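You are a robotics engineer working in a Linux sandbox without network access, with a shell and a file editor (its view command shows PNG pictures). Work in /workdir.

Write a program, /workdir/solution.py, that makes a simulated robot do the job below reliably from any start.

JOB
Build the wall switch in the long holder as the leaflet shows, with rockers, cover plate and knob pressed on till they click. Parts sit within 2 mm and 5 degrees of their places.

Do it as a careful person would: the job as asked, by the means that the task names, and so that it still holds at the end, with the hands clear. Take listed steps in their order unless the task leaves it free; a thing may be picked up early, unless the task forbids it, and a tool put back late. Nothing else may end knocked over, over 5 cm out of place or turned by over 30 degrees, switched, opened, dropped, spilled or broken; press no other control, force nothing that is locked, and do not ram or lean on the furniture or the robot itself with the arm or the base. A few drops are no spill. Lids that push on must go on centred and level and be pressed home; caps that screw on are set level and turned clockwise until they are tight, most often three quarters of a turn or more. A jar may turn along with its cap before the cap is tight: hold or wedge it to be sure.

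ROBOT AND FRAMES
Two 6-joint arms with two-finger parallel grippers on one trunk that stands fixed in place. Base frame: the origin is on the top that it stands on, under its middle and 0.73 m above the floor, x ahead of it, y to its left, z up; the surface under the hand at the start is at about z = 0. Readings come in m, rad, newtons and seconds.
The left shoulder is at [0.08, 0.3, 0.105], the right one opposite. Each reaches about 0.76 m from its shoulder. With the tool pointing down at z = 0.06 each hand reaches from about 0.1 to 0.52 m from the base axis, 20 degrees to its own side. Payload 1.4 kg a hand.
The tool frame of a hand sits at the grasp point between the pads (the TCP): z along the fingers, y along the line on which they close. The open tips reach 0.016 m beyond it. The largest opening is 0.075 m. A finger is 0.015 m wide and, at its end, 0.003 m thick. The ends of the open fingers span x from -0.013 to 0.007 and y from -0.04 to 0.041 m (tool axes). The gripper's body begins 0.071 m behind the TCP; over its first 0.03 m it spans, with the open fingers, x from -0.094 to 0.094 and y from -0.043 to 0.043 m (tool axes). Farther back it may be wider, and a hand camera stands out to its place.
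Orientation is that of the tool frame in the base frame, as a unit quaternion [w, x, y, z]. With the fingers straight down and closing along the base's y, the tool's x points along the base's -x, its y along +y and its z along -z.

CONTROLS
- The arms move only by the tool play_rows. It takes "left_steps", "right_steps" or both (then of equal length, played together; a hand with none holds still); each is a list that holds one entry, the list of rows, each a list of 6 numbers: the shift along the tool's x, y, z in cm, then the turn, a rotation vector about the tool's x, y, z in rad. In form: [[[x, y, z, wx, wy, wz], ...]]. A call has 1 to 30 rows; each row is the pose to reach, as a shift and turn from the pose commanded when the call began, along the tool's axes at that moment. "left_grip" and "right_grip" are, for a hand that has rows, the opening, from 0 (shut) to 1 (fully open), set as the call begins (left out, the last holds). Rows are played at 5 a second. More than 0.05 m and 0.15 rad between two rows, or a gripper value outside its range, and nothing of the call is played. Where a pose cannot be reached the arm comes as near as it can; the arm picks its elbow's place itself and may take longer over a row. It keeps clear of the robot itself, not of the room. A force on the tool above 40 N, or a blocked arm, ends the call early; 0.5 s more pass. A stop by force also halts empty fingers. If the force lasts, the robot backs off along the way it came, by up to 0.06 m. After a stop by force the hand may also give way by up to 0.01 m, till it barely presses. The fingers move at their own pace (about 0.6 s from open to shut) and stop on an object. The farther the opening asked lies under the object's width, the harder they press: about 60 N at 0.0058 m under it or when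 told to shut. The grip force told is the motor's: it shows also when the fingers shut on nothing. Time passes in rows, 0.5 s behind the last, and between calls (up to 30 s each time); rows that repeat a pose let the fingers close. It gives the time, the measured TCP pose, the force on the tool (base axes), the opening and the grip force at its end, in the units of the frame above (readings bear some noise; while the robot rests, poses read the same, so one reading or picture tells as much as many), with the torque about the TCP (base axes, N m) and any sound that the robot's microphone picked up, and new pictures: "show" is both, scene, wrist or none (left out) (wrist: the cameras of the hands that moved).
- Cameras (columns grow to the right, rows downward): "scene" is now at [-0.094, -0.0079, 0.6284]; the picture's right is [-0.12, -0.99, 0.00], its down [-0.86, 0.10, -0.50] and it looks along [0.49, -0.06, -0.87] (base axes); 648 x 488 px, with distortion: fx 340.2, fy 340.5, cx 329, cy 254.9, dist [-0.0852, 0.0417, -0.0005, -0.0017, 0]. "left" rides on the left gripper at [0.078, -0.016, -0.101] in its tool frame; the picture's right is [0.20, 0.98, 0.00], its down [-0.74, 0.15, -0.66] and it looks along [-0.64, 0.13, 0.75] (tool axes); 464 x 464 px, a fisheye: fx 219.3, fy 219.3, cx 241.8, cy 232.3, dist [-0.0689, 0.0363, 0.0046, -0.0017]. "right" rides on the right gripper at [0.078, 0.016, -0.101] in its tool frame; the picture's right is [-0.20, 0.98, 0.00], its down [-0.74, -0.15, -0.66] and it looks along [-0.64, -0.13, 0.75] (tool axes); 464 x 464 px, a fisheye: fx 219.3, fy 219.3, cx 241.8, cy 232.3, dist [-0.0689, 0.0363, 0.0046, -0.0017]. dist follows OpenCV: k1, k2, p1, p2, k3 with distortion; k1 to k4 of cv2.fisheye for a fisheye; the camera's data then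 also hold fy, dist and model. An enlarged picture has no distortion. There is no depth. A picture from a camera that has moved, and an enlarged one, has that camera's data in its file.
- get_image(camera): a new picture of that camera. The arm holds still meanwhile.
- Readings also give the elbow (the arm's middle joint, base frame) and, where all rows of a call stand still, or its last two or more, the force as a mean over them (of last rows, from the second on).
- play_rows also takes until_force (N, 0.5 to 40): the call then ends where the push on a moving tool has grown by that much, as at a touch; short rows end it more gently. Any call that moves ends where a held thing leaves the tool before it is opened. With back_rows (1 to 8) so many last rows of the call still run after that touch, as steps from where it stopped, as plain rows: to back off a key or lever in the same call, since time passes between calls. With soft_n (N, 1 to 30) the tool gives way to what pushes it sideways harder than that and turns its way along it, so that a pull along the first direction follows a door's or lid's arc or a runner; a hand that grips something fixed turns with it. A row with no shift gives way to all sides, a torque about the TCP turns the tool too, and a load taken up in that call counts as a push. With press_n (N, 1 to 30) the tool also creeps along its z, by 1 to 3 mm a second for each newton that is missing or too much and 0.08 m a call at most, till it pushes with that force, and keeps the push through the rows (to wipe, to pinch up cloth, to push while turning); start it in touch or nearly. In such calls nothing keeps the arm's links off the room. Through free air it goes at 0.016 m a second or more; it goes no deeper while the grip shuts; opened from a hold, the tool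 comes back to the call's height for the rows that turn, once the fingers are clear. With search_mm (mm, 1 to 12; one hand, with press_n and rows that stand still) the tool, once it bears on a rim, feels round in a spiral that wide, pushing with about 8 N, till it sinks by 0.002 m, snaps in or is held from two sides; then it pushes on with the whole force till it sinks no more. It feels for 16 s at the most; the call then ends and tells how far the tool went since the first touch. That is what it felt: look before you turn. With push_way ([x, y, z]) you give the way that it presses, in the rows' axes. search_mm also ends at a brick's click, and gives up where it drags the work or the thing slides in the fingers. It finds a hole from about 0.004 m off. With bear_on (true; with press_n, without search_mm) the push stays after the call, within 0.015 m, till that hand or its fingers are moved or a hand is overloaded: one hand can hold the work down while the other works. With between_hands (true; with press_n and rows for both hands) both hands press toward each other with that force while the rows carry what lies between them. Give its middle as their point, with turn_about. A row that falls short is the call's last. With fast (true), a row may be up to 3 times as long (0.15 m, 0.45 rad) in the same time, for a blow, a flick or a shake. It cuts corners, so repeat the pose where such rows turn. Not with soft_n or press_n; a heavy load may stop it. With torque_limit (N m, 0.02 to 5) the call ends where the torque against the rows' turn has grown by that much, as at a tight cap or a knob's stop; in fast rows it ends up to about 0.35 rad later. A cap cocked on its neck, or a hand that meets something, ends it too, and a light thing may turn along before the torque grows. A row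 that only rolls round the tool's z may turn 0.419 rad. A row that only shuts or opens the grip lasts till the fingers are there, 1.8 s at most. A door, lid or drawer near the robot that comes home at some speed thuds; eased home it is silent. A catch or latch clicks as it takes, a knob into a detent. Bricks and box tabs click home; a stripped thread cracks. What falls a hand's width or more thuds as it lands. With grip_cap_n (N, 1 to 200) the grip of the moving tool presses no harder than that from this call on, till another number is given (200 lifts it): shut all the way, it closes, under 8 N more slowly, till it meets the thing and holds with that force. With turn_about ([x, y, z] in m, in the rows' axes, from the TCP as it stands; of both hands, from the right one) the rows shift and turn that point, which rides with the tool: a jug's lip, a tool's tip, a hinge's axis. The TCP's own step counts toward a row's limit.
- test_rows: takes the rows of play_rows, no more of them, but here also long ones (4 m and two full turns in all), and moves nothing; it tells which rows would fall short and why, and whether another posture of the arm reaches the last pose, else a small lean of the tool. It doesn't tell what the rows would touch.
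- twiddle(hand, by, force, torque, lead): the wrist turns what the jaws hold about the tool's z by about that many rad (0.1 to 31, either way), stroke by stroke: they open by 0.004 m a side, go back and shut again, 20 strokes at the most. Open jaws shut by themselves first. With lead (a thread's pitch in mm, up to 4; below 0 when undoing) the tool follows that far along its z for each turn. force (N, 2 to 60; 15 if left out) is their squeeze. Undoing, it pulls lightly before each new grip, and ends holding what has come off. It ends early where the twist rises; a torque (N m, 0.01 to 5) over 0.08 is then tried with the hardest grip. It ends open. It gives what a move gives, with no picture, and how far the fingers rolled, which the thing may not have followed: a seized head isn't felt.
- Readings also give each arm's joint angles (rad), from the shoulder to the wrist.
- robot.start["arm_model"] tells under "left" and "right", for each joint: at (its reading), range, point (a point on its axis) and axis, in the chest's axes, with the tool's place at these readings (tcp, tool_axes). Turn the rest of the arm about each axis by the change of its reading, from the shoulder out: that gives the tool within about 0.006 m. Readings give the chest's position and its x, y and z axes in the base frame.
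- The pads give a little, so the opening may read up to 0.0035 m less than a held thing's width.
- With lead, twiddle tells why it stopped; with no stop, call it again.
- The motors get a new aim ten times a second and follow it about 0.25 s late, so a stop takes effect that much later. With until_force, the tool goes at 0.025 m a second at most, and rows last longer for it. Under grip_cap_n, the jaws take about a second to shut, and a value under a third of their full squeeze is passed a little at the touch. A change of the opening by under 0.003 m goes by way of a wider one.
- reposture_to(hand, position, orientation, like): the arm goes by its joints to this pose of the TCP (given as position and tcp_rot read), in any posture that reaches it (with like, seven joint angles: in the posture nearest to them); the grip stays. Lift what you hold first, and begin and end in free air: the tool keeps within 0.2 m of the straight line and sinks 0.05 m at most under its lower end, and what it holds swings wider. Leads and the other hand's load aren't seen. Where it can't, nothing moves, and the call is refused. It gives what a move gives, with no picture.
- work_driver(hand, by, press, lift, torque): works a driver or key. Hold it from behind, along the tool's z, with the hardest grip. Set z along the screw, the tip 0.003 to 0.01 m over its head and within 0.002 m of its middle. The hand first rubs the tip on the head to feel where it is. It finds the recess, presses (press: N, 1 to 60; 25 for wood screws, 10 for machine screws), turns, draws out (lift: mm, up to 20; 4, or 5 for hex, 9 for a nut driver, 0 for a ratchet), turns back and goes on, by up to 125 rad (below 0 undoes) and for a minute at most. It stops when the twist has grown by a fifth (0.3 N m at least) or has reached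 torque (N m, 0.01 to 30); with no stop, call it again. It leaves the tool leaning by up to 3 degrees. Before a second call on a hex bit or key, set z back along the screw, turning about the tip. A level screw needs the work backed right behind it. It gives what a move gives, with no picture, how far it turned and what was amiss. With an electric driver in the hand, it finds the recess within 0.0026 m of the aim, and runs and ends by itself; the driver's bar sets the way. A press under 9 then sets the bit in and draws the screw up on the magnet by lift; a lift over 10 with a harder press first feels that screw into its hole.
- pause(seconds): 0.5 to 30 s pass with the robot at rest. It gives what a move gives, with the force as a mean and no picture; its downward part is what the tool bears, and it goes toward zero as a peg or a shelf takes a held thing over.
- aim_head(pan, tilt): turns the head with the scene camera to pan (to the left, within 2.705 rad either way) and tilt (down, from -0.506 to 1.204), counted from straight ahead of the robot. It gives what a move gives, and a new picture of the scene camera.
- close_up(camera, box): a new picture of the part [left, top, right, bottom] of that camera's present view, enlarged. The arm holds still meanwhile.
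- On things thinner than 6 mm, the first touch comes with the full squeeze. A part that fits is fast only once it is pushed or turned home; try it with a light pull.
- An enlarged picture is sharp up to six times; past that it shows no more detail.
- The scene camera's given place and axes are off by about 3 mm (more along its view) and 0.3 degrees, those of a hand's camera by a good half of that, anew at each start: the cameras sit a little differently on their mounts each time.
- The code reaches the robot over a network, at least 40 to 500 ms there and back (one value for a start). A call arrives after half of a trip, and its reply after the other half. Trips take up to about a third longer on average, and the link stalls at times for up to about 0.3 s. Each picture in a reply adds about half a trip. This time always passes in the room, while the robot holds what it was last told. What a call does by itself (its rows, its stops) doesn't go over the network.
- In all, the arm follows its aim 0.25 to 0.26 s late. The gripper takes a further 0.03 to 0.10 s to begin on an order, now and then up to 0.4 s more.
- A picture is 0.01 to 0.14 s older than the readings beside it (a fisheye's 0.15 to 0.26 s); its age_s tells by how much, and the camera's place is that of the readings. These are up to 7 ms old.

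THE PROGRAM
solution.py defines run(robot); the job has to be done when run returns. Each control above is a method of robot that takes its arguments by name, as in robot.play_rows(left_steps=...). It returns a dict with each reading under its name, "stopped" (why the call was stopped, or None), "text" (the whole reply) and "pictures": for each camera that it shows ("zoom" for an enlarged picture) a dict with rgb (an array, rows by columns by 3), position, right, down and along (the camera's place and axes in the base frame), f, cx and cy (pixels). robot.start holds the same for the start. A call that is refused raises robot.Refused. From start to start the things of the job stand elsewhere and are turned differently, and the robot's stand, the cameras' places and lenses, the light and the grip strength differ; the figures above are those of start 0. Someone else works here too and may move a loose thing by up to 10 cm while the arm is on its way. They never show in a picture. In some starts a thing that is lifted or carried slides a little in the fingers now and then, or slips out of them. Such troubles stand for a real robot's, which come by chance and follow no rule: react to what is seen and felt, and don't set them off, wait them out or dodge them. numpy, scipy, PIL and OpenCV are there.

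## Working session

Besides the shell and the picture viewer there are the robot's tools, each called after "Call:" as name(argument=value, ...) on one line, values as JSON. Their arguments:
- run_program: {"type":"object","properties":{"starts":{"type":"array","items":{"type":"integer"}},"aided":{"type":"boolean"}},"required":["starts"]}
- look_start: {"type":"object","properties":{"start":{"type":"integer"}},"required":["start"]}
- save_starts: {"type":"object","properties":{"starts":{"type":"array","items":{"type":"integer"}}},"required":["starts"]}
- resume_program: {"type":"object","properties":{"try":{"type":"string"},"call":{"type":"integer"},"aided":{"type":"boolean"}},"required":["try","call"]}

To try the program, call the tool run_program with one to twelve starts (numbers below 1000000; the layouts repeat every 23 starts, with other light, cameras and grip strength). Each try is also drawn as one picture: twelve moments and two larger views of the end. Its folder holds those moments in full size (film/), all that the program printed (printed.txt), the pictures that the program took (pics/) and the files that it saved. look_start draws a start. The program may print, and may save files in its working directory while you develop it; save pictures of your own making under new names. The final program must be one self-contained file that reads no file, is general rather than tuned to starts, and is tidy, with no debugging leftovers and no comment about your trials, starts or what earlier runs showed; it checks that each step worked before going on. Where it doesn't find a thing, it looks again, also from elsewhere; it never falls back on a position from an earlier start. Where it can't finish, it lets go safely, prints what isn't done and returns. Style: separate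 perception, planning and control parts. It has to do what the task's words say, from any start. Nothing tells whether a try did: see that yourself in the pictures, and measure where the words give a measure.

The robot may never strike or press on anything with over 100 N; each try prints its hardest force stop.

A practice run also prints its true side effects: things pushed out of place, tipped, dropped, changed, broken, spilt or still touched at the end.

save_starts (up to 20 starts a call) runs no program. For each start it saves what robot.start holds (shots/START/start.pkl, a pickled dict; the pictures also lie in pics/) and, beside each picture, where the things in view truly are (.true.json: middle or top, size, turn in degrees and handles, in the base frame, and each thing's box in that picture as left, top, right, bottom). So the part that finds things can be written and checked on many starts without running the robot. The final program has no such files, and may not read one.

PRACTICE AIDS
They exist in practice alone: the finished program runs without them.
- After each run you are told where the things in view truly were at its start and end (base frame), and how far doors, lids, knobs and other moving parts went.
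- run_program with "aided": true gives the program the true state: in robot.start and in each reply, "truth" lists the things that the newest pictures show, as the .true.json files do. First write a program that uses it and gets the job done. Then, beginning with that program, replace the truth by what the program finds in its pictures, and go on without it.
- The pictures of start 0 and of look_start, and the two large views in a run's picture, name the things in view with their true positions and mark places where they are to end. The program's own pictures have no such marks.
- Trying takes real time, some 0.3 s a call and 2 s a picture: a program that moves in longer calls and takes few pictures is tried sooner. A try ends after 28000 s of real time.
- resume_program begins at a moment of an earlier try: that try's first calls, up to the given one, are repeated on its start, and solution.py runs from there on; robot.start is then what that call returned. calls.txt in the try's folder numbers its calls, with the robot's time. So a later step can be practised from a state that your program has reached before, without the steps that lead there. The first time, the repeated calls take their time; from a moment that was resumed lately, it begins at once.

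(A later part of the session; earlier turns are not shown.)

```bash
cd /workdir; cat src/45_estimate.py src/50_kinematics.py src/55_steps.py src/57_plan.py
```

```text
def transfer(pose):
    """The matrix that restates six small offsets, given in a pose's axes, in the axes it is given in."""
    turn = pose[:3, :3]
    return np.block([[turn, np.cross(pose[:3, 3], turn.T).T], [np.zeros((3, 3)), turn]])


def spread_of(shift, height, tilt, yaw):
    """The covariance of a pose with these spreads."""
    return np.diag(np.array([shift, shift, height, tilt, tilt, yaw]) ** 2)


class ReadingError:
    """A Kalman filter for how far a hand truly lies from where its motors read it.

    Each joint has a lasting offset, one that changes with the posture and one that changes
    with every move; a last shift stands for the scene camera's own error.
    """

    SPREADS = np.concatenate([[0.02, 0.02, 0.03, 0.05, 0.05, 0.05], [0.005, 0.006, 0.008, 0.012, 0.012, 0.012],
                              [0.001, 0.001, 0.001, 0.003, 0.003, 0.004], [0.003, 0.003, 0.002]])
    TRAVELS = np.repeat([np.inf, 1.5, 0.02, np.inf], [6, 6, 6, 3])

    def __init__(self, linkage, angles):
        self.linkage, self.angles = linkage, angles
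        self.state = np.zeros(len(self.SPREADS))
        self.covariance = np.diag(self.SPREADS ** 2)
        shift = self.effect(angles)[:3]
        gain = self.covariance @ shift.T @ np.linalg.inv(shift @ self.covariance @ shift.T + np.eye(3) * 0.007 ** 2)
        self.covariance -= gain @ shift @ self.covariance

    def effect(self, angles):
        rates = self.linkage.rates(angles)
        tool = self.linkage.forward(angles)[0]
        return np.hstack([rates, rates, rates, np.vstack([tool[:3, :3].T, np.zeros((3, 3))])])

    def offset(self, angles):
        """The true tool pose's offset from the read one."""
        return self.effect(angles) @ (self.state * self.fading(angles))

    def as_read(self, tool):
        """What the motors will read when the tool truly has this pose."""
        angles = self.linkage.angles_for(nudged(tool, -self.offset(self.angles)))
        return tool @ inverse(nudged(np.eye(4), self.offset(self.angles if angles is None else angles)))

    def fading(self, angles):
        return np.exp(-np.linalg.norm(angles - self.angles) / self.TRAVELS)

    def follow(self, angles):
        fading = self.fading(angles) * np.exp(-0.003 / self.TRAVELS)
        self.state *= fading
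        self.covariance = self.covariance * np.outer(fading, fading) + np.diag(self.SPREADS ** 2 * (1 - fading ** 2))
        self.angles = angles

    def loosen(self):
        """Allows for the give of the joints under a push."""
        self.covariance += np.diag((4 * self.SPREADS * (self.TRAVELS < 0.1)) ** 2)

    def spread_at(self, tool_in_thing):
        """How unsure the hand's pose makes a thing's seen pose, in the thing's axes."""
        effect = transfer(tool_in_thing) @ self.effect(self.angles)
        return effect @ self.covariance @ effect.T

    def correct(self, tool_in_thing, surprise, before, after):
        """Takes in that a thing was seen off by a surprise, whose spread fell from before to after."""
        gain = self.covariance @ (transfer(tool_in_thing) @ self.effect(self.angles)).T @ np.linalg.inv(before)
        self.state -= gain @ surprise
        self.covariance -= gain @ (before - after) @ gain.T
# ======================================================================================
# Planning
# ======================================================================================

def downward(x, y, z, heading):
    """A tool pose with the fingers straight down and the camera's side toward a heading."""
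    return flat(x, y, z, heading) @ rigid((np.pi, 0, 0))


class Linkage:
    """An arm's kinematics: a turning foot, three pitch joints, a wrist swing and a roll."""

    JOINTS = [0, 1, 3, 4, 5, 6]
    MOTOR_OFFSET = 0.068    # the middle of the swing joint's motor stands out so far from the wrist

    def __init__(self, model, chest):
        self.rest = np.array(model["at"])[self.JOINTS]
        self.limits = np.array(model["range"])[self.JOINTS]
        self.points = carry(chest, np.array(model["point"])[self.JOINTS])
        self.axes = unit(np.array(model["axis"])[self.JOINTS]) @ chest[:3, :3].T
        axes = Rotation.from_matrix(np.array(model["tool_axes"])).as_matrix()
        tools = [chest @ rigid(turn, model["tcp"]) for turn in (axes, axes.T)]
        self.tool = max(tools, key=lambda tool: abs(tool[:3, 2] @ self.axes[5]))
        self.foot, shoulder, elbow, knuckle = self.points[:4]
        wrist = self.points[5] + self.axes[5] * ((self.points[4] - self.points[5]) @ self.axes[5])
        self.wrist_in_tool = carry(inverse(self.tool), wrist)
        self.points[4] = wrist + self.MOTOR_OFFSET * unit(self.points[4] - wrist)
        self.shoulder = np.array([np.linalg.norm((shoulder - self.foot)[:2]), shoulder[2]])
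        self.lengths = np.linalg.norm(np.diff([shoulder, elbow, knuckle, wrist], axis=0), axis=1)
        self.side = np.sign(self.axes[0, 2])
        self.zero = np.zeros(6)
        self.zero = self.rest - self.angles_for(self.tool)

    def forward(self, angles):
        """The tool's pose, and a point on and the direction of each joint's axis."""
        motion, points, axes = np.eye(4), [], []
        for point, axis, change in zip(self.points, self.axes, angles - self.rest):
            points.append(carry(motion, point))
            axes.append(motion[:3, :3] @ axis)
            turn = rigid(axis * change)[:3, :3]
            motion = motion @ rigid(turn, point - turn @ point)
        return motion @ self.tool, np.array(points), np.array(axes)

    def rates(self, angles):
        """How the tool moves, along and about its own axes, with each joint."""
        tool, points, axes = self.forward(angles)
        return np.vstack([(np.cross(axes, tool[:3, 3] - points) @ tool[:3, :3]).T, (axes @ tool[:3, :3]).T])

    def angles_for(self, tool):
        """The elbow-up joint angles for a tool pose, or None where the arm is too short."""
        wrist = carry(tool, self.wrist_in_tool)
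        out = wrist - self.foot
        bearing = np.arctan2(out[1], out[0])
        x_axis, _, z_axis = (flat(yaw=-bearing) @ tool)[:3, :3].T
        pitch = np.pi + np.arctan2(-z_axis[0], -z_axis[2])
        swing_axis = np.array([np.cos(pitch), 0, -np.sin(pitch)])
        roll = np.arctan2(np.linalg.det([swing_axis, x_axis, z_axis]), swing_axis @ x_axis)
        upper, fore, neck = self.lengths
        span = (np.hypot(*out[:2]), wrist[2]) - self.shoulder - neck * np.array([np.sin(pitch), np.cos(pitch)])
        cosine = (span @ span - upper ** 2 - fore ** 2) / (2 * upper * fore)
        if abs(cosine) > 1:
            return None
        bend = np.arccos(cosine)
        lean = np.arctan2(*span) - np.arctan2(fore * np.sin(bend), upper + fore * cosine)
        return self.zero + (self.side * bearing, lean, bend, pitch - lean - bend,
                            -self.side * np.arcsin(z_axis[1]), self.side * roll)

    def slack(self, tool):
        """How far the tightest joint stays from its end, or the elbow from straight; negative if beyond."""
        angles = self.angles_for(tool)
        if angles is None:
            return -1.0
        return min((angles - self.limits[:, 0]).min(), (self.limits[:, 1] - angles).min(),
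                   0.5 * (angles[2] - self.zero[2] - 0.2))

    def eased(self, tool):
        """A tool pose, leant in or out as little as keeps the joints off their ends."""
        axis = np.cross(UP, unit((tool[:3, 3] - self.foot) * (1, 1, 0)))
        leant = (rigid(rigid(axis * lean * DEG)[:3, :3] @ tool[:3, :3], tool[:3, 3])
                 for lean in sorted(range(-45, 46), key=abs))
        return next((pose for pose in leant if self.slack(pose) > 0.005), tool)
@dataclass(eq=False)
class Seat:
    """One step of the leaflet: a kind of part, and its place on the part that takes it."""
    kind: Kind
    base: object                # the seat of the part that takes it
    x_mm: float
    z_mm: float
    pose: np.ndarray = None     # where the part sits, once it is in

    @property
    def place(self):
        return self.base.pose @ flat(self.x_mm * MM, 0, self.z_mm * MM)

    @property
    def stack(self):
        """The seats from the holder up to this one."""
        return (self.base.stack if self.base else []) + [self]


def is_home(miss):
    """Whether a part that is six numbers off its place counts as sitting in it."""
    return np.abs(miss[:3]).max() < 1.6 * MM and np.abs(miss[3:]).max() < 4 * DEG


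def leaflet_steps(holder_pose):
    """The holder and then the thirteen parts in the leaflet's order; x runs right as seen from the label."""
    holder = Seat(HOLDER, None, 0, 0, holder_pose)
    frame = Seat(FRAME, holder, 0, 11)
    modules = [Seat(kind, frame, (bay - 1.5) * BAY_PITCH, 3) for bay, kind in enumerate((BODY, BODY, BODY, DIMMER))]
    sliders = [Seat(SLIDER, body, 0, 14) for body in modules[:3]]
    rockers = [Seat(kind, slider, 0, 5) for kind, slider in zip((RED_ROCKER, WHITE_ROCKER, WHITE_ROCKER), sliders)]
    return [holder, frame, *modules, *sliders, *rockers, Seat(COVER, frame, 0, 12), Seat(KNOB, modules[3], 0, 20)]


class Bench:
    """What is known to stand on the bench.  Its constants are in the holder's axes."""

    WORK_AREA = np.array([(-0.46, -0.34), (0.45, 0.28)])
    KEEP_OUT = {"wall": ((-2, 0.42, -1), (2, 1, 2)), "sill": ((-0.16, 0.36, 0.18), (2, 1, 0.34)),
                "shelf": ((-2, -2, -1), (-0.64, 1, 2)), "other kit": ((0.53, -0.2, 0), (2, 1, 0.11)),
                "other leaflet": ((0.5, 0.19, 0), (2, 1, 0.28))}

    def __init__(self, holder, leaflet):
        self.holder, self.leaflet = holder, leaflet
        self.seats = leaflet_steps(holder)
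        self.loose = []
        self.furniture = [Solid(box_corners(*box)).moved(holder) for box in self.KEEP_OUT.values()]
        self.board = LEAFLET.solids[0].moved(leaflet)

    @property
    def filled(self):
        return [seat for seat in self.seats if seat.pose is not None]

    @property
    def empty(self):
        return [seat for seat in self.seats if seat.pose is None]

    @property
    def assembly(self):
        """The solids of the holder and of the parts in it."""
        return [solid for seat in self.filled for solid in seat.kind.solids(seat.pose)]

    @property
    def missing(self):
        """The kinds of which fewer parts have been found than are still to be fitted."""
        needed, found = [seat.kind for seat in self.empty], [part.kind.upright for part in self.loose]
        return [kind for kind in dict.fromkeys(needed) if found.count(kind) < needed.count(kind)]

    def stock(self, kind):
        """The loose parts of a kind to choose from: one that lies on the work, else the clearest sightings."""
        parts = sorted((part for part in self.loose if part.kind.upright is kind), key=lambda part: -part.support)
        return [part for part in parts if part.perched] or parts[:[s.kind for s in self.empty].count(kind)]

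    def lookalikes(self, kind):
        """The known things that a fallen part of a kind might be mistaken for."""
        return ([part for part in self.loose if not part.kind.large and not kind.large]
                + [seat for seat in self.filled if seat.kind is kind])

    def covers(self, point, margin=0.0):
        """Whether a point lies in the work area, grown by a margin."""
        spot = carry(inverse(self.holder), (*point[:2], 0))[:2]
        return (spot > self.WORK_AREA[0] - margin).all() and (spot < self.WORK_AREA[1] + margin).all()

    def note(self, sightings):
        """Takes in parts that were seen; they replace what was thought to lie there."""
        taken = Obstacles([self.board, *HOLDER.solids(self.holder)])
        fresh = [part for part in distinct(sightings) if self.covers(part.pose[:3, 3])
                 and taken.clearance(balls_of([part.pose[:3, 3] + 5 * MM * UP], 0)) > 0]
        for old, new in itertools.product(self.loose, fresh):
            if old.kind is new.kind and apart(old.pose, new.pose) < 10 * MM:
                new.failed_grasps = old.failed_grasps
        self.loose = fresh + [old for old in self.loose if not any(overlap(old, new) for new in fresh)]

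    def solids(self, without=()):
        """Everything that an arm has to keep clear of, but for the given parts and seats."""
        things = [thing for thing in self.loose + self.filled if thing not in without]
        return [*self.furniture, self.board.grown(6 * MM),
                *(solid for thing in things for solid in thing.kind.solids(thing.pose))]
def grasp_of(kind, turn, lean=0.0, cant=0.0, along=0.0):
    """The tool's pose in a part's axes: turned, leaning toward the camera's side, canted aside, shifted along it."""
    tips = kind.tips_mm * MM + 5 * MM * abs(np.sin(lean))
    tilt = rigid((cant, 0, 0)) @ rigid((0, -lean, 0))
    return flat(yaw=turn) @ downward(along, 0, tips, 0) @ tilt @ rigid(shift=(1.5 * MM, 0, -TIP))


def grasps_of(kind, turns, tilts, shares=(0,)):
    """Grasps, shifted by shares of the part's length, with their costs: upright ones in the middle cost least."""
    grasps = []
    for turn, (lean, cant), share in itertools.product(np.arange(12) * 30 * DEG if kind.round else turns, tilts, shares):
        length = kind.size[:2] @ np.abs([np.cos(turn), np.sin(turn)])
        cost = abs(lean) / (20 * DEG) + (lean / (18 * DEG)) ** 2 + abs(cant) / (5 * DEG) + 7 * abs(share)
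        if share == 0 or length > 35 * MM:
            grasps.append((grasp_of(kind, turn, lean, cant, share * length), cost))
    return grasps


def lean_of(grasp):
    return np.arctan2(-grasp[2, 0], -grasp[2, 2])


def width_of(kind, grasp):
    return kind.size[np.argmax(np.abs(grasp[:3, 1]))]


def limb(start, end, radius):
    """A solid round a stretch."""
    rays = unit([ray for ray in itertools.product((-1, 0, 1), repeat=3) if np.count_nonzero(ray) == 2])
    return Solid(np.vstack([start + 1.25 * radius * rays, end + 1.25 * radius * rays]))


@dataclass
class Leg:
    """One arm's errand: a part, how it is gripped, and its turn in its seat or else its spot on the bench."""
    arm: object
    part: Sighting
    grasp: np.ndarray
    opening: float
    cost: float
    turn: np.ndarray = None
    spot: np.ndarray = None


class Planner:
    """Chooses arms, grasps and routes."""

    TRAVEL_TIPS = 85 * MM
    MARGINS = np.array([(20, 20, 15), (12, 12, 9), (5, 5, 9), (2, 2, 2)]) * MM
    DETOURS = list(itertools.product((0, 0.35, 0.7), (0.38, 0.32, 0.27, 0.24, 0.21, 0.18), (0, 0.15)))
    FITTING_TILTS = np.array([(lean, 0) for lean in (0, 8, 16, 22)]) * DEG
    RELAY_TILTS = np.array(list(itertools.product((0, 12, -12, 22, -22, 32, -32, 42),
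                                                  (0, 7, -7, 13, -13, 20, -20)))) * DEG
    RELAY_COST = 3.5
    LEANS = (-35 * DEG, 45 * DEG)    # beyond these the fingers' backs or the camera would meet the bench
    POLE = [limb(np.array([0.005, 0, -0.04]), np.array([0.005, 0, -0.02]), 0.06),
            limb(np.array([0.005, 0, 0]), np.array([-0.17, 0, 0.6]), 0.03),
< truncated lines 304-320 >
...olids(without), *others, *also])

    def gaps(self, arm, tool, opening, obstacles, load=()):
        """How far a hand with its load and forearm stays from its own upper arm, the stand and the obstacles."""
        angles = arm.linkage.angles_for(tool)
        if angles is None:
            return -np.ones(3)
        foot, shoulder, elbow, knuckle, motor = arm.linkage.forward(angles)[1][:5]
        hand = hand_balls(opening, arm.mount[:3, 3], load)
        hand[:, :3] = carry(tool, hand[:, :3])
        balls = np.vstack([hand, balls_of(motor, 0.045), balls_of(np.linspace(elbow, knuckle, 5), 0.05)])
        upper_arm = np.vstack([np.linspace(foot * (1, 1, 0), shoulder, 4), np.linspace(shoulder, elbow, 8)])
        own = (cdist(hand[:, :3], upper_arm).min(axis=1) - hand[:, 3]).min() - 0.046
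        return np.array([own, self.body.clearance(balls), obstacles.clearance(balls)])

    def strain(self, arm, tool, rise, opening, obstacles):
        """The cost of working at a tool pose and up to a rise above it; infinite where the arm cannot."""
        if arm.linkage.slack(tool) < -0.1:
            return np.inf
        read = arm.error.as_read(tool)
        slack = min(arm.linkage.slack(read), arm.linkage.slack(raised(read, rise)))
        if slack < 0.05 or (gaps := self.gaps(arm, tool, opening, obstacles)).min() < -1 * MM:
            return np.inf
        body = min(*gaps[:2], *self.gaps(arm, read, opening, obstacles)[:2],
                   *self.gaps(arm, self.aloft(arm, tool), opening, obstacles))
        if body < 1 * MM:
            return np.inf
        cramp = max(0.0, 1 - gaps[2] / (5 * MM), 1 - body / (18 * MM), 2 - body / (5 * MM))
        return 15 * max(0.0, 0.18 - slack) + 4 * cramp

    def pickups(self, arm, part, grasps, count):
        """The few easiest legs that an arm can begin with one of these (grasp, cost), the easiest first."""
        obstacles = self.obstacles(arm, [part], [self.FLOOR])
        legs = []
        for grasp, cost in sorted(grasps, key=lambda pair: pair[1]):
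            if sum(leg.cost <= cost for leg in legs) >= count:
                break
            cost += 4 * sum(side == arm.side and np.allclose(grasp, tried, atol=likeness)
                            for side, tried in part.failed_grasps for likeness in (0.01, 0.25))
            options = []
            for gap, extra in ((8 * MM, 0.0), (4.5 * MM, 1.0)):
                opening = min(WIDEST, width_of(part.kind, grasp) + 2 * gap)
                tips = carry(grasp, [(0, side * opening / 2, TIP) for side in (-1, 1)])
                scrapes = tips[:, 2].min() < 0.9 * MM or carry(part.pose, tips)[:, 2].min() < 0
                strain = np.inf if scrapes else self.strain(arm, part.pose @ grasp, 40 * MM, opening, obstacles)
                options.append(Leg(arm, part, grasp, opening, cost + extra + strain))
            legs.append(min(options, key=cost_of))
        return sorted((leg for leg in legs if leg.cost < np.inf), key=cost_of)[:count]

    def seat_strain(self, leg, seat, grasp):
        """The cost of working at a seat with a grasp given in the seat's axes."""
        obstacles = self.obstacles(leg.arm, [leg.part, *self.bench.filled])
        return self.strain(leg.arm, seat.place @ grasp, (seat.kind.entry_mm + 32) * MM, leg.opening, obstacles)

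    def fitting(self, arm, part, seat):
        """The easiest leg that takes a part straight to its seat, or None."""
        legs, grasps = [], grasps_of(part.kind, (0, np.pi), self.FITTING_TILTS)
        for leg, heading in itertools.product(self.pickups(arm, part, grasps, len(grasps)), (0, np.pi)):
            turn = flat(yaw=heading - yaw_of(leg.grasp))
            legs.append(replace(leg, turn=turn, cost=leg.cost + self.seat_strain(leg, seat, turn @ leg.grasp)))
        return min((leg for leg in legs if leg.cost < np.inf), key=cost_of, default=None)

    def righting(self, arm, part):
        """The easiest leg that takes a tipped part with the hand leaning so that it can turn it back, or None."""
        grasps = []
        for turn, lean in itertools.product((0, np.pi), np.linspace(*self.LEANS, 9)):
            grasp = grasp_of(part.kind, turn, lean)
            needed = lean_of(inverse(part.kind.righted_axes) @ grasp)
            short = abs(needed - np.clip(needed, *self.LEANS))
            grasps += [(grasp, short / (12 * DEG))] if short < 30 * DEG else []
        return next(iter(self.pickups(arm, part, grasps, 1)), None)

    def onward(self, part, seat):
        """For each arm that has one, the leg that fits an upright part or turns a tipped one."""
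        legs = [self.righting(arm, part) if part.kind.righted else self.fitting(arm, part, seat) for arm in self.arms]
        return [leg for leg in legs if leg]

    def free_spots(self, part, near):
        """Level poses with room for a part and the fingers, those nearest to a point first."""
        obstacles = self.obstacles(None, [part], self.stand)
        half = part.kind.size[:2] / 2
        footprint = [(x, y, 2 * MM) for x in np.linspace(-half[0], half[0], 9 if part.kind.large else 3)
                     for y in np.linspace(-half[1], half[1], 4)]
        spots = [spot for spot in itertools.product(np.arange(0.06, 0.55, 0.02), np.arange(-0.44, 0.45, 0.02))
                 if self.bench.covers(spot, -30 * MM - part.kind.radius)]
        spots.sort(key=lambda spot: np.linalg.norm(spot - near[:2]))
        for room in (22 * MM, 12 * MM):
            for spot, yaw in itertools.product(spots, np.arange(12) * 30 * DEG):
                pose = flat(*spot, 0, yaw)
                if obstacles.clearance(balls_of(carry(pose, footprint), 0)) > room:
                    yield pose

    def setting_down(self, leg, spot):
        """A leg completed by setting its part down on a spot."""
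        obstacles = self.obstacles(leg.arm, [leg.part], [self.FLOOR])
        strain = self.strain(leg.arm, spot @ leg.grasp, 40 * MM, leg.opening, obstacles)
        return replace(leg, spot=spot, cost=leg.cost + strain)

    def handy(self, arm):
        """A point that an arm reaches with ease."""
        return 0.55 * self.bench.holder[:3, 3] + 0.45 * arm.linkage.foot

    def parking_for(self, arm):
        """Where an arm can put down the part that it holds: level if the hand can lean so far, else on one edge."""
        part = Sighting(arm.held, arm.tool @ arm.hold, 1.0)
        spots = list(itertools.islice(self.free_spots(part, self.handy(arm)), 800))
        lean, tips = lean_of(inverse(arm.hold)), flat(z=TIP)
        for share in (1, 0.85, 0.5, 0):
            short = lean - share * np.clip(lean, *self.LEANS)
            grasp = inverse(arm.hold) @ tips @ rigid((0, short, 0)) @ inverse(tips)
            leg = Leg(arm, part, grasp, min(WIDEST, arm.opening + 12 * MM), 0.0)
            leg = min((self.setting_down(replace(leg, cost=rank / 400), spot) for rank, spot in enumerate(spots)),
                      key=cost_of)
            if leg.cost < np.inf:
                place = leg.spot @ grasp @ arm.hold
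                return raised(place, -carry(place, part.kind.corners)[:, 2].min())
        raise Setback(f"there is no room to put the {part.kind.name} down")

    def any_pickups(self, part):
        """The easiest legs that begin by taking a part with any grasp at all."""
        turns = np.arange(0, 360, 180 if part.kind.large else 90) * DEG
        grasps = grasps_of(part.kind, turns, self.RELAY_TILTS, (0, -0.3, 0.3))
        return [leg for arm in self.arms for leg in self.pickups(arm, part, grasps, 5)]

    def relay(self, part, seat):
        """The easiest leg that moves a part to a spot from which it can be fitted, or None."""
        pickups = self.any_pickups(part)
        between = np.mean([arm.linkage.foot for arm in self.arms], axis=0) + (0.17, 0, 0)
        legs = []
        for spot in itertools.islice(self.free_spots(part, between), 1200 if pickups else 0):
            onward = min(map(cost_of, self.onward(Sighting(part.kind, spot, 1.0), seat)), default=np.inf)
            if onward < self.RELAY_COST:
                leg = min((self.setting_down(leg, spot) for leg in pickups), key=cost_of)
                if leg.cost < np.inf:
                    legs.append(replace(leg, cost=leg.cost + onward + self.RELAY_COST))
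            if len(legs) >= 18:
                break
        return min(legs, key=cost_of, default=None)

    def clearing(self, part):
        """A leg that takes the nearest neighbour away from a part that is hemmed in, or None."""
        ball = balls_of(part.middle, part.kind.radius)
        gaps = {other: Obstacles(other.kind.solids(other.pose)).clearance(ball)
                for other in self.bench.loose if other is not part}
        for other in sorted((other for other in gaps if gaps[other] < 30 * MM), key=gaps.get):
            for leg in sorted(self.any_pickups(other), key=cost_of):
                spots = (spot for spot in self.free_spots(other, self.handy(leg.arm))
                         if apart(spot, part.pose) > part.kind.radius + other.kind.radius + 40 * MM)
                legs = (self.setting_down(leg, spot) for spot in itertools.islice(spots, 800))
                if easy := next((done for done in legs if done.cost < leg.cost + 1), None):
                    return easy
        return None

    def next_leg(self, seat):
        """The leg that best brings a part nearer to a seat, or None."""
        parts = self.bench.stock(seat.kind)
        legs = [leg for part in parts for leg in self.onward(part, seat)]
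        if all(leg.cost > self.RELAY_COST for leg in legs):
            legs += [leg for part in parts if (leg := self.relay(part, seat))]
        return min(legs or filter(None, map(self.clearing, parts)), key=cost_of, default=None)

    @staticmethod
    def drawn_in(arm, tool, radius, least=0.0):
        """A tool pose shifted till the wrist is within a radius of the arm's foot, and no nearer than the least."""
        out = (carry(tool, arm.linkage.wrist_in_tool) - arm.linkage.foot) * (1, 1, 0)
        return rigid(shift=unit(out) * min(max(np.linalg.norm(out), least), radius) - out) @ tool

    def aloft(self, arm, tool):
        """The pose at travelling height over a tool pose, drawn in where the arm is too short."""
        tool = raised(tool, max(0.0, self.TRAVEL_TIPS - carry(tool, (0, 0, TIP))[2]))
        options = [tool, *(self.drawn_in(arm, tool, radius) for radius in np.arange(0.56, 0.36, -0.01))]
        return next((option for option in options if arm.slack(option) > 0.04), arm.linkage.eased(tool))

    @staticmethod
    def sweep(arm, first, last):
        """Tool poses after the first up to the last, with the joints turning evenly and the height held."""
        start, end = arm.linkage.angles_for(first), arm.linkage.angles_for(last)
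        if start is None or end is None:
            return [last]
        poses = []
        for share in np.linspace(0, 1, int(np.abs(end - start).max() / 0.13) + 2)[1:-1]:
            tool = arm.linkage.forward(start + share * (end - start))[0]
            poses.append(raised(tool, first[2, 3] + share * (last[2, 3] - first[2, 3]) - tool[2, 3]))
        return poses + [last]

    def stations(self, arm, ends):
        """Poses by way of which a route may lead: its ends raised, drawn in and swung toward the front."""
        foot = rigid(shift=arm.linkage.foot)
        for (swing, radius, height), end in itertools.product(self.DETOURS, ends):
            x, y, _ = carry(inverse(foot) @ end, arm.linkage.wrist_in_tool)
            inner = self.drawn_in(arm, raised_to(end, height), radius, least=0.25)
            yield arm.linkage.eased(foot @ flat(yaw=-swing * np.arctan2(y, x)) @ inverse(foot) @ inner)

    def route(self, arm, goal, margins):
        """Tool poses that lead up, across and down to a goal with a margin for each gap, or None.

        Where an end has less room than that, the route has to gain room as it leaves that end.
        """
        others = [solid for other in self.arms if other is not arm for solid in other.limbs(other.angles, 0.05)]
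        obstacles = self.obstacles(arm, also=others)
        ends = self.aloft(arm, arm.tool), self.aloft(arm, goal)
        end_gaps = [self.gaps(arm, end, WIDEST, obstacles, arm.load) for end in ends]

        def clear(pose):
            near = [gaps - 2 * MM + margins * np.linalg.norm(pose[:3, 3] - end[:3, 3]) / (0.8, 0.16, 0.12)
                    for end, gaps in zip(ends, end_gaps)]
            return (self.gaps(arm, pose, WIDEST, obstacles, arm.load) > np.min([margins, *near], axis=0)).all()

        def reach(paths, station):
            onward = ((path, self.sweep(arm, path[-1], station)) for path in paths)
            return next((path + poses for path, poses in onward if all(map(clear, poses))), None)

        trees = [[[end]] for end in ends]
        for station in filter(clear, itertools.chain(ends[1:], self.stations(arm, ends))):
            out, back = paths = [reach(tree, station) for tree in trees]
            if out and back:
                return [*out, *back[-2::-1], goal]
            for tree, path in zip(trees, paths):
                tree += [path] if path else []
        return None

    @staticmethod
    def high_pose(arm, bearing, radius, height):
        spot = arm.linkage.foot[:2] + radius * np.array([np.cos(bearing), np.sin(bearing)])
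        return downward(*spot, height, bearing + np.pi)

    def attainable(self, arm, tools):
        """Those of these high poses that an arm can get to with room to spare."""
        obstacles = self.obstacles(arm)
        return (tool for tool in tools if arm.slack(tool) > 0.03
                and self.gaps(arm, tool, WIDEST, obstacles).min() > 14 * MM and self.route(arm, tool, self.MARGINS[1]))

    def lookouts(self, arm, bearings, radius):
        """High poses round an arm's foot; the bearings count in degrees, outward from straight ahead."""
        outward = DEG * np.sign(arm.linkage.foot[1])
        return self.attainable(arm, [self.high_pose(arm, bearing * outward, radius, 0.15) for bearing in bearings])

    def facing(self, arm, point):
        """A high pose from which a hand's camera sees a point on the bench."""
        out = (point - arm.linkage.foot)[:2]
        bearing, radius = np.arctan2(out[1], out[0]), min(np.linalg.norm(out) + 0.03, 0.42)
        tools = [self.high_pose(arm, bearing + aside * DEG, radius - back, 0.11)
                 for aside in (0, -12, 12, -24, 24) for back in (0, 0.03, 0.06, 0.1, 0.15)]
        return next(self.attainable(arm, tools), arm.tool)

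    def rest_pose(self, arm):
        """Where an arm waits, out of the other's way and of the scene camera's view."""
        wide = self.lookouts(arm, (80, 60, 100, 40, 20), 0.2)
        tucked = self.lookouts(arm, (80, 60, 40, 20, 10, 0, -10, -20, -30, -45), 0.125)
        return next(itertools.chain(wide, tucked), arm.tool)


def cost_of(leg):
    return leg.cost
```

```bash
cd /workdir; cat src/60_arm.py src/65_scout.py
```

```text
# ======================================================================================
# Control
# ======================================================================================

class Rig:
    """The robot's latest readings, the clicks that it has heard, and its cameras."""

    def __init__(self, robot):
        self.robot = robot
        self.readings = robot.start
        self.lenses = {name: View(picture) for name, picture in robot.start["pictures"].items()}
        self.clicks = 0

    def call(self, control, **arguments):
        try:
            return getattr(self.robot, control)(**arguments)
        except self.robot.Refused as refusal:
            raise Setback(f"{control} was refused: {refusal}") from refusal

    def act(self, control, **arguments):
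        self.readings = self.call(control, **arguments)
        self.clicks += bool(re.search(r"heard:.*(snap|click)", self.readings["text"]))
        return self.readings

    def aim_head(self, point):
        """Turns the scene camera toward a point."""
        x, y, z = point - self.lenses["scene"].pose[:3, 3]
        reply = self.act("aim_head", pan=float(np.clip(np.arctan2(y, x), -1.5, 1.5)),
                         tilt=float(min(np.arctan2(-z, np.hypot(x, y)), 1.2)))
        self.lenses["scene"] = View(reply["pictures"]["scene"])

    def close_up(self, camera, points):
        """An enlarged picture round points given in the camera's axes."""
        lens = self.lenses[camera]
        pixels = np.clip(lens.pixels(points), 0, (lens.width, lens.height))
        low, high = np.floor(pixels.min(axis=0)), np.ceil(pixels.max(axis=0))
        if (high - low).min() < 16:
            raise Setback(f"the {camera} camera does not look that way")
        return View(self.call("close_up", camera=camera, box=[int(n) for n in (*low, *high)])["pictures"]["zoom"])


class Arm:
    """One arm, moved in true poses: its readings corrected by what its camera has seen."""

    def __init__(self, rig, side):
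        self.rig, self.side = rig, side
        start = rig.robot.start
        chest = rigid(np.array(start["chest axes"]).T, start["chest position"])
        self.linkage = Linkage(start["arm_model"][side], chest)
        self.error = ReadingError(self.linkage, self.angles)
        self.mount = inverse(self.read_pose) @ rig.lenses[side].pose
        self.command = self.read_pose    # what the motors will read once they have followed their aim
        self.command_known = False
        self.calibrated = False
        self.fingers_support = 0.7       # how clearly the fingers were seen when the mount was measured
        self.held = None                 # the kind of part in the fingers
        self.hold = None                 # its pose in the tool's axes

    def reading(self, name):
        return self.rig.readings[f"{self.side}_{name}"]

    @property
    def angles(self):
        return np.array(self.reading("joint angles"))[Linkage.JOINTS]

    @property
    def opening(self):
        return self.reading("grip_width")

    @property
    def read_pose(self):
        w, x, y, z = self.reading("tcp_rot")
        return rigid(Rotation.from_quat([x, y, z, w]).as_matrix(), self.reading("position"))

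    @property
    def tool(self):
        return nudged(self.read_pose, self.error.offset(self.angles))

    @property
    def camera(self):
        return self.tool @ self.mount

    @property
    def load(self):
        """The corners of the held part in the tool's axes."""
        return carry(self.hold, self.held.corners) if self.held else ()

    def limbs(self, angles, radius):
        """Solids round the arm's straight pieces, from the foot to the fingers."""
        tool, joints, _ = self.linkage.forward(angles)
        chain = [*joints[:5], *carry(tool, [(-0.044, 0, -0.06), self.mount[:3, 3], (0, 0, -0.03)])]
        return [limb(start, end, radius) for start, end in zip(chain, chain[1:])]

    def slack(self, tool):
        return self.linkage.slack(self.error.as_read(tool))

    def play(self, poses, opening=None, **options):
        """Plays one row for each of these read poses, in as few calls as the robot allows."""
        if opening is not None:
            options[f"{self.side}_grip"] = float(np.clip(opening / WIDEST, 0, 1))
        while poses:
            offsets = (offset_of(inverse(self.command) @ pose) for pose in poses[:30])
            rows = [(offset * (100, 100, 100, 1, 1, 1)).tolist()
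                    for offset in itertools.takewhile(lambda offset: np.linalg.norm(offset[3:]) < 2.9, offsets)]
            reply = self.rig.act("play_rows", **{f"{self.side}_steps": [rows]}, **options)
            self.error.follow(self.angles)
            self.command, poses = poses[len(rows) - 1], poses[len(rows):]
            short = "out of reach" in reply["text"] and np.linalg.norm((self.command - self.read_pose)[:3, 3]) > 15 * MM
            if reply["stopped"] or short or "leant on" in reply["text"]:
                self.command, self.command_known = self.read_pose, False
                raise Setback(f"the {self.side} arm was stopped: {reply['stopped'] or 'it has no room there'}")

    def run_up(self, goal):
        """A read pose above a read goal from which every joint comes in one way, so that friction acts alike."""
        above = raised(goal, 9 * MM)
        angles = self.linkage.angles_for(above)
        if angles is None:
            return goal
        rates = self.linkage.rates(angles)
        swing = 0.028
        foot_turn = -swing * (rates[:3, 4] @ rates[:3, 0]) / (rates[:3, 0] @ rates[:3, 0])
        return nudged(above, rates @ (foot_turn, 0, 0, 0, swing, 0.03))

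    def move(self, *tools, fine=False, **options):
        """Moves through free air by way of true tool poses, and learns how far the arm trails its aim."""
        *stations, goal = [self.linkage.eased(self.error.as_read(tool)) for tool in tools]
        poses = [self.command]
        for station in stations + [self.run_up(goal) if fine else goal]:
            poses += steps_between(poses[-1], station, 40 * MM, 0.145)
        if fine:
            poses += poses[-1:] + steps_between(poses[-1], goal, 2 * MM, 0.145)
        trust = 0.6 if self.command_known and np.linalg.norm((goal - self.command)[:3, 3]) < 35 * MM else 1.0
        try:
            self.play(poses[1:] + [goal], **options)
        except Setback:
            self.back_off(poses)
            raise
        self.command, self.command_known = nudged(goal, trust * offset_of(inverse(goal) @ self.read_pose)), fine

    def back_off(self, way):
        """Goes back a little along the read poses of a way on which the arm was stopped."""
        here = self.read_pose
        distances = [np.linalg.norm(offset_of(inverse(here) @ pose) * (1, 1, 1, 0.1, 0.1, 0.1)) for pose in way]
        passed = [way[k] for k in range(np.argmin(distances)) if k == 0 or distances[k] > 30 * MM]
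        if passed:
            with suppress(Setback):
                self.play(steps_between(here, passed[-1], 10 * MM, 0.1))

    def lift(self, height):
        self.command = self.command if self.command_known else self.read_pose
        self.move(*steps_between(self.tool, raised(self.tool, height), 12 * MM, 1.0))

    def press(self, force, seconds, **options):
        """Creeps straight down till the hand pushes with a force."""
        down = self.tool[:3, :3].T @ -UP
        self.command_known = False
        self.play([self.command] * int(5 * seconds), press_n=force, push_way=down.tolist(), **options)
        self.command = self.read_pose
        self.error.loosen()

    def grip(self, opening):
        self.play([self.command], opening)

    def screens(self, margin=1.0 * MM):
        """What of the hand stands in its camera's way."""
        return [(solid.moved(inverse(self.mount)), margin) for solid in hand_solids(self.opening)]

    def close_up(self, point, radius):
        """An enlarged picture of a ball round a true point."""
        middle = carry(inverse(self.camera), point)
        view = self.rig.close_up(self.side, middle + radius * np.vstack([np.eye(3)[:2], -np.eye(3)[:2]]))
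        view.pose = self.camera
        return view

    def find_fingers(self):
        """Measures where the camera sits relative to the fingertips."""
        view = self.close_up(carry(self.tool, (0, 0, 5 * MM)), 50 * MM)
        sureness = sureness_of(3 * MM, 3 * MM, 0.15 * DEG, 0.15 * DEG)
        fit = seek_shape(view, fingers_shape(self.opening), inverse(self.mount), sureness, 6 * MM)
        if fit.support > self.fingers_support:
            self.mount, self.fingers_support = inverse(fit.pose), fit.support

    def sight(self, view, shape, pose, spread, screens=(), least=0.7):
        """Finds a resting thing in a picture and corrects the hand's pose by it.

        Returns the thing's pose, moved by its share of the mismatch, or None if it is not there.
        """
        tool_in_thing = inverse(pose) @ self.tool
        before = self.error.spread_at(tool_in_thing) + spread
        expected = inverse(self.camera) @ pose
        shift, yaw = np.sqrt(np.trace(before[:3, :3])), np.sqrt(before[5, 5])
        variants = [(0, 0, z, 0, 0, turn) for z in ((0, -4 * MM, 4 * MM) if before[2, 2] > (3 * MM) ** 2 else (0,))
                    for turn in ((0, -3.5 * DEG, 3.5 * DEG) if yaw > 1.5 * DEG else (0,))]
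        fit = seek_shape(view, shape, expected, np.linalg.inv(before), 2 * MM + 2.5 * shift,
                         [*self.screens(), *screens], variants)
        if fit.support < least:
            return None
        surprise = offset_of(inverse(expected) @ fit.pose)
        self.error.correct(tool_in_thing, surprise, before, np.linalg.inv(np.linalg.inv(before) + fit.information))
        view.pose = self.camera
        return nudged(pose, spread @ np.linalg.solve(before, surprise))

    def holds(self):
        """Whether the fingers still stand as wide as the part that they took."""
        return self.held is not None and abs(self.opening + MM - width_of(self.held, inverse(self.hold))) < 3.5 * MM

    def find_hold(self, view, hiding=()):
        """Measures how the held part sits in the fingers; it may have slid or swung between them."""
        squared = between_pads(self.hold)
        expected = inverse(self.mount) @ squared
        pivot = inverse(squared) @ rigid(shift=(0, 0, TIP - 4 * MM))
        to_part = transfer(pivot)
        firm, loose = (np.linalg.inv(to_part @ np.diag(np.square(spreads)) @ to_part.T) for spreads in (
            (0.2 * MM, 0.3 * MM, 0.3 * MM, 0.5 * DEG, 0.7 * DEG, 0.5 * DEG),
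            (1.2 * MM, 0.4 * MM, 2.5 * MM, 0.8 * DEG, 6 * DEG, 0.6 * DEG)))
        screens = self.screens(0.3 * MM) + [(solid.moved(inverse(self.camera)), 0.0) for solid in hiding]
        slop = 0.3 * MM
        best = fit_shape(view, self.held.shape, expected, firm, None, screens, (2.5, 2, 1.5, 1, 1, 1), slop)
        for swings, reach, lead in (((0,), 4 * MM, 0.04), (range(-20, 21, 4), 8 * MM, 0.1),
                                    (range(-46, 47, 4), 12 * MM, 0.15)):
            variants = [offset_of(pivot @ rigid((0, swing * DEG, 0)) @ inverse(pivot)) for swing in swings]
            fit = seek_shape(view, self.held.shape, expected, loose, reach, screens, variants, slop=slop)
            best = fit if fit.support > best.support + lead else best
            if best.support > 0.8:
                break
        if best.support < 0.62:
            raise Setback(f"the {self.held.name} cannot be made out in the fingers")
        self.hold = self.mount @ best.pose

    def lower_hold(self, drop):
        """Takes in that the held part is so much lower than it looked, and so farther along the line of sight."""
        ray = (self.hold - self.mount)[:3, 3]
        self.hold = rigid(shift=-ray * drop / (self.tool[2, :3] @ ray)) @ self.hold
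class Scout:
    """Points the cameras at the bench to find the holder, the leaflet and the loose parts."""

    TILE = 0.23

    def __init__(self, rig, arms):
        self.rig, self.arms = rig, arms

    def scene_view(self, middle, half, height=20 * MM):
        """An enlarged scene picture of a square on the bench; the head turns if it has to."""
        corners = box_corners((-half, -half, 0), (half, half, height)) + (*middle[:2], 0)
        lens = self.rig.lenses["scene"]
        inner = 0.3 * corners + 0.7 * corners.mean(axis=0)
        if not lens.shows(lens.pixels(carry(inverse(lens.pose), inner))).all():
            self.rig.aim_head(corners.mean(axis=0))
        return self.rig.close_up("scene", carry(inverse(self.rig.lenses["scene"].pose), corners))

    def screens(self, view):
        return [(solid.moved(inverse(view.pose)), 0.0) for arm in self.arms for solid in arm.limbs(arm.angles, 0.04)]

    def find_large(self, overview, kind):
        """The best sighting of a large thing: guessed from an overview and confirmed close up."""
        found = []
        for guess in find_parts(overview, [kind], (0.25, 0), 0.6, least=0.4)[:4]:
            middle, half = guess.pose[:2, 3], kind.radius + 20 * MM
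            view = self.scene_view(middle, half)
            found += find_parts(view, [kind], middle, half, self.screens(view))
            if any(part.support > 0.8 for part in found):
                break
        return max(found, key=lambda part: part.support, default=None)

    def find_holder(self):
        """The holder's pose, with its label toward the robot."""
        for aside in (0, 0.25, -0.25):
            self.rig.aim_head(np.array([0.26, aside, 0]))
            holder = self.find_large(self.rig.lenses["scene"], HOLDER)
            if holder:
                return holder.pose @ flat(yaw=np.pi * (holder.pose[0, 1] < 0))
        raise Setback("the holder was not found")

    def find_leaflet(self, holder):
        """The pose of the leaflet, which stands somewhere behind the holder."""
        behind = holder @ flat(0.02, 0.18)
        middle = carry(behind, (0, 0.07, 0.1))
        sureness = sureness_of(0.1, 1 * MM, 0.2 * DEG, 0.3)
        variants = [(0, y, 0, 0, 0, yaw * DEG) for y in (-0.04, 0, 0.04) for yaw in np.arange(-12, 12.1, 1.5)]
        for half in (0.28, 0.36):
            view = self.scene_view(middle, half, 0.22)
            screens = self.screens(view)
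            rough = seek_shape(view, LEAFLET, inverse(view.pose) @ behind, sureness, 0.12, screens, variants, tries=8)
            columns = [seek_shape(view, LEAFLET, rough.pose @ flat(0.134 * column), sureness, 0.015, screens)
                       for column in (-1, 0, 1)]
            fit = max(columns, key=lambda fit: fit.support * fit.share)
            if fit.support > 0.5:
                return grounded(view, fit.pose)
            self.rig.aim_head(middle)
        raise Setback("the leaflet was not found")

    def scan_from_head(self, bench):
        """Lists the loose parts that the scene camera shows."""
        kinds = list(dict.fromkeys(seat.kind for seat in bench.empty))
        self.rig.aim_head(carry(bench.holder, (0, -0.06, 0)))
        overview = self.rig.lenses["scene"]
        found = [part for kind in kinds if kind.large and (part := self.find_large(overview, kind))]
        for step in itertools.product(np.arange(-2, 3), np.arange(-2.5, 3)):
            middle = carry(bench.holder, (0, -0.03, 0))[:2] + self.TILE * np.array(step)
            if bench.covers(middle, 0.3 * self.TILE):
                half = self.TILE / 2 + 25 * MM
                found += find_parts(self.scene_view(middle, half), [k for k in kinds if not k.large], middle, half)
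        bench.note(found)

    @staticmethod
    def squares_round(bench, point, pitch):
        """The middles of squares that cover the work area, the nearest to a point first."""
        steps = sorted(itertools.product(range(-7, 8), repeat=2), key=np.linalg.norm)
        middles = [np.array([*(point[:2] + pitch * np.array(step)), 20 * MM]) for step in steps]
        return [middle for middle in middles if bench.covers(middle, pitch / 2)]

    @staticmethod
    def examine(bench, arm, kind, point):
        """How a part near a point lies, as a hand's camera shows it; None if it shows none."""
        half = kind.radius + 30 * MM
        view, eye = arm.close_up(point, half), arm.camera[:3, 3]
        points = [eye + (point - eye) * (eye[2] - height) / (eye[2] - point[2]) for height in (10 * MM, 35 * MM)]
        found = [find_tumbled(view, kind, point, half, bench.lookalikes(kind), arm.screens()) for point in points]
        return max(filter(None, found), key=lambda part: part.merit, default=None)

    @staticmethod
    def scan_from_hand(bench, arm, kinds, steps=((0, 0),)):
        """Looks for parts in squares round the spot under a hand's camera; whether one more was found."""
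        known = len(bench.loose)
        for ahead, aside in steps:
            middle = carry(arm.tool, (0.05 + 0.1 * ahead, 0.11 * aside, 0)) * (1, 1, 0)
            view = arm.close_up(middle, 0.14)
            bench.note(find_parts(view, kinds, middle, 0.15, arm.screens()))
            if len(bench.loose) > known:
                return True
        return False
```

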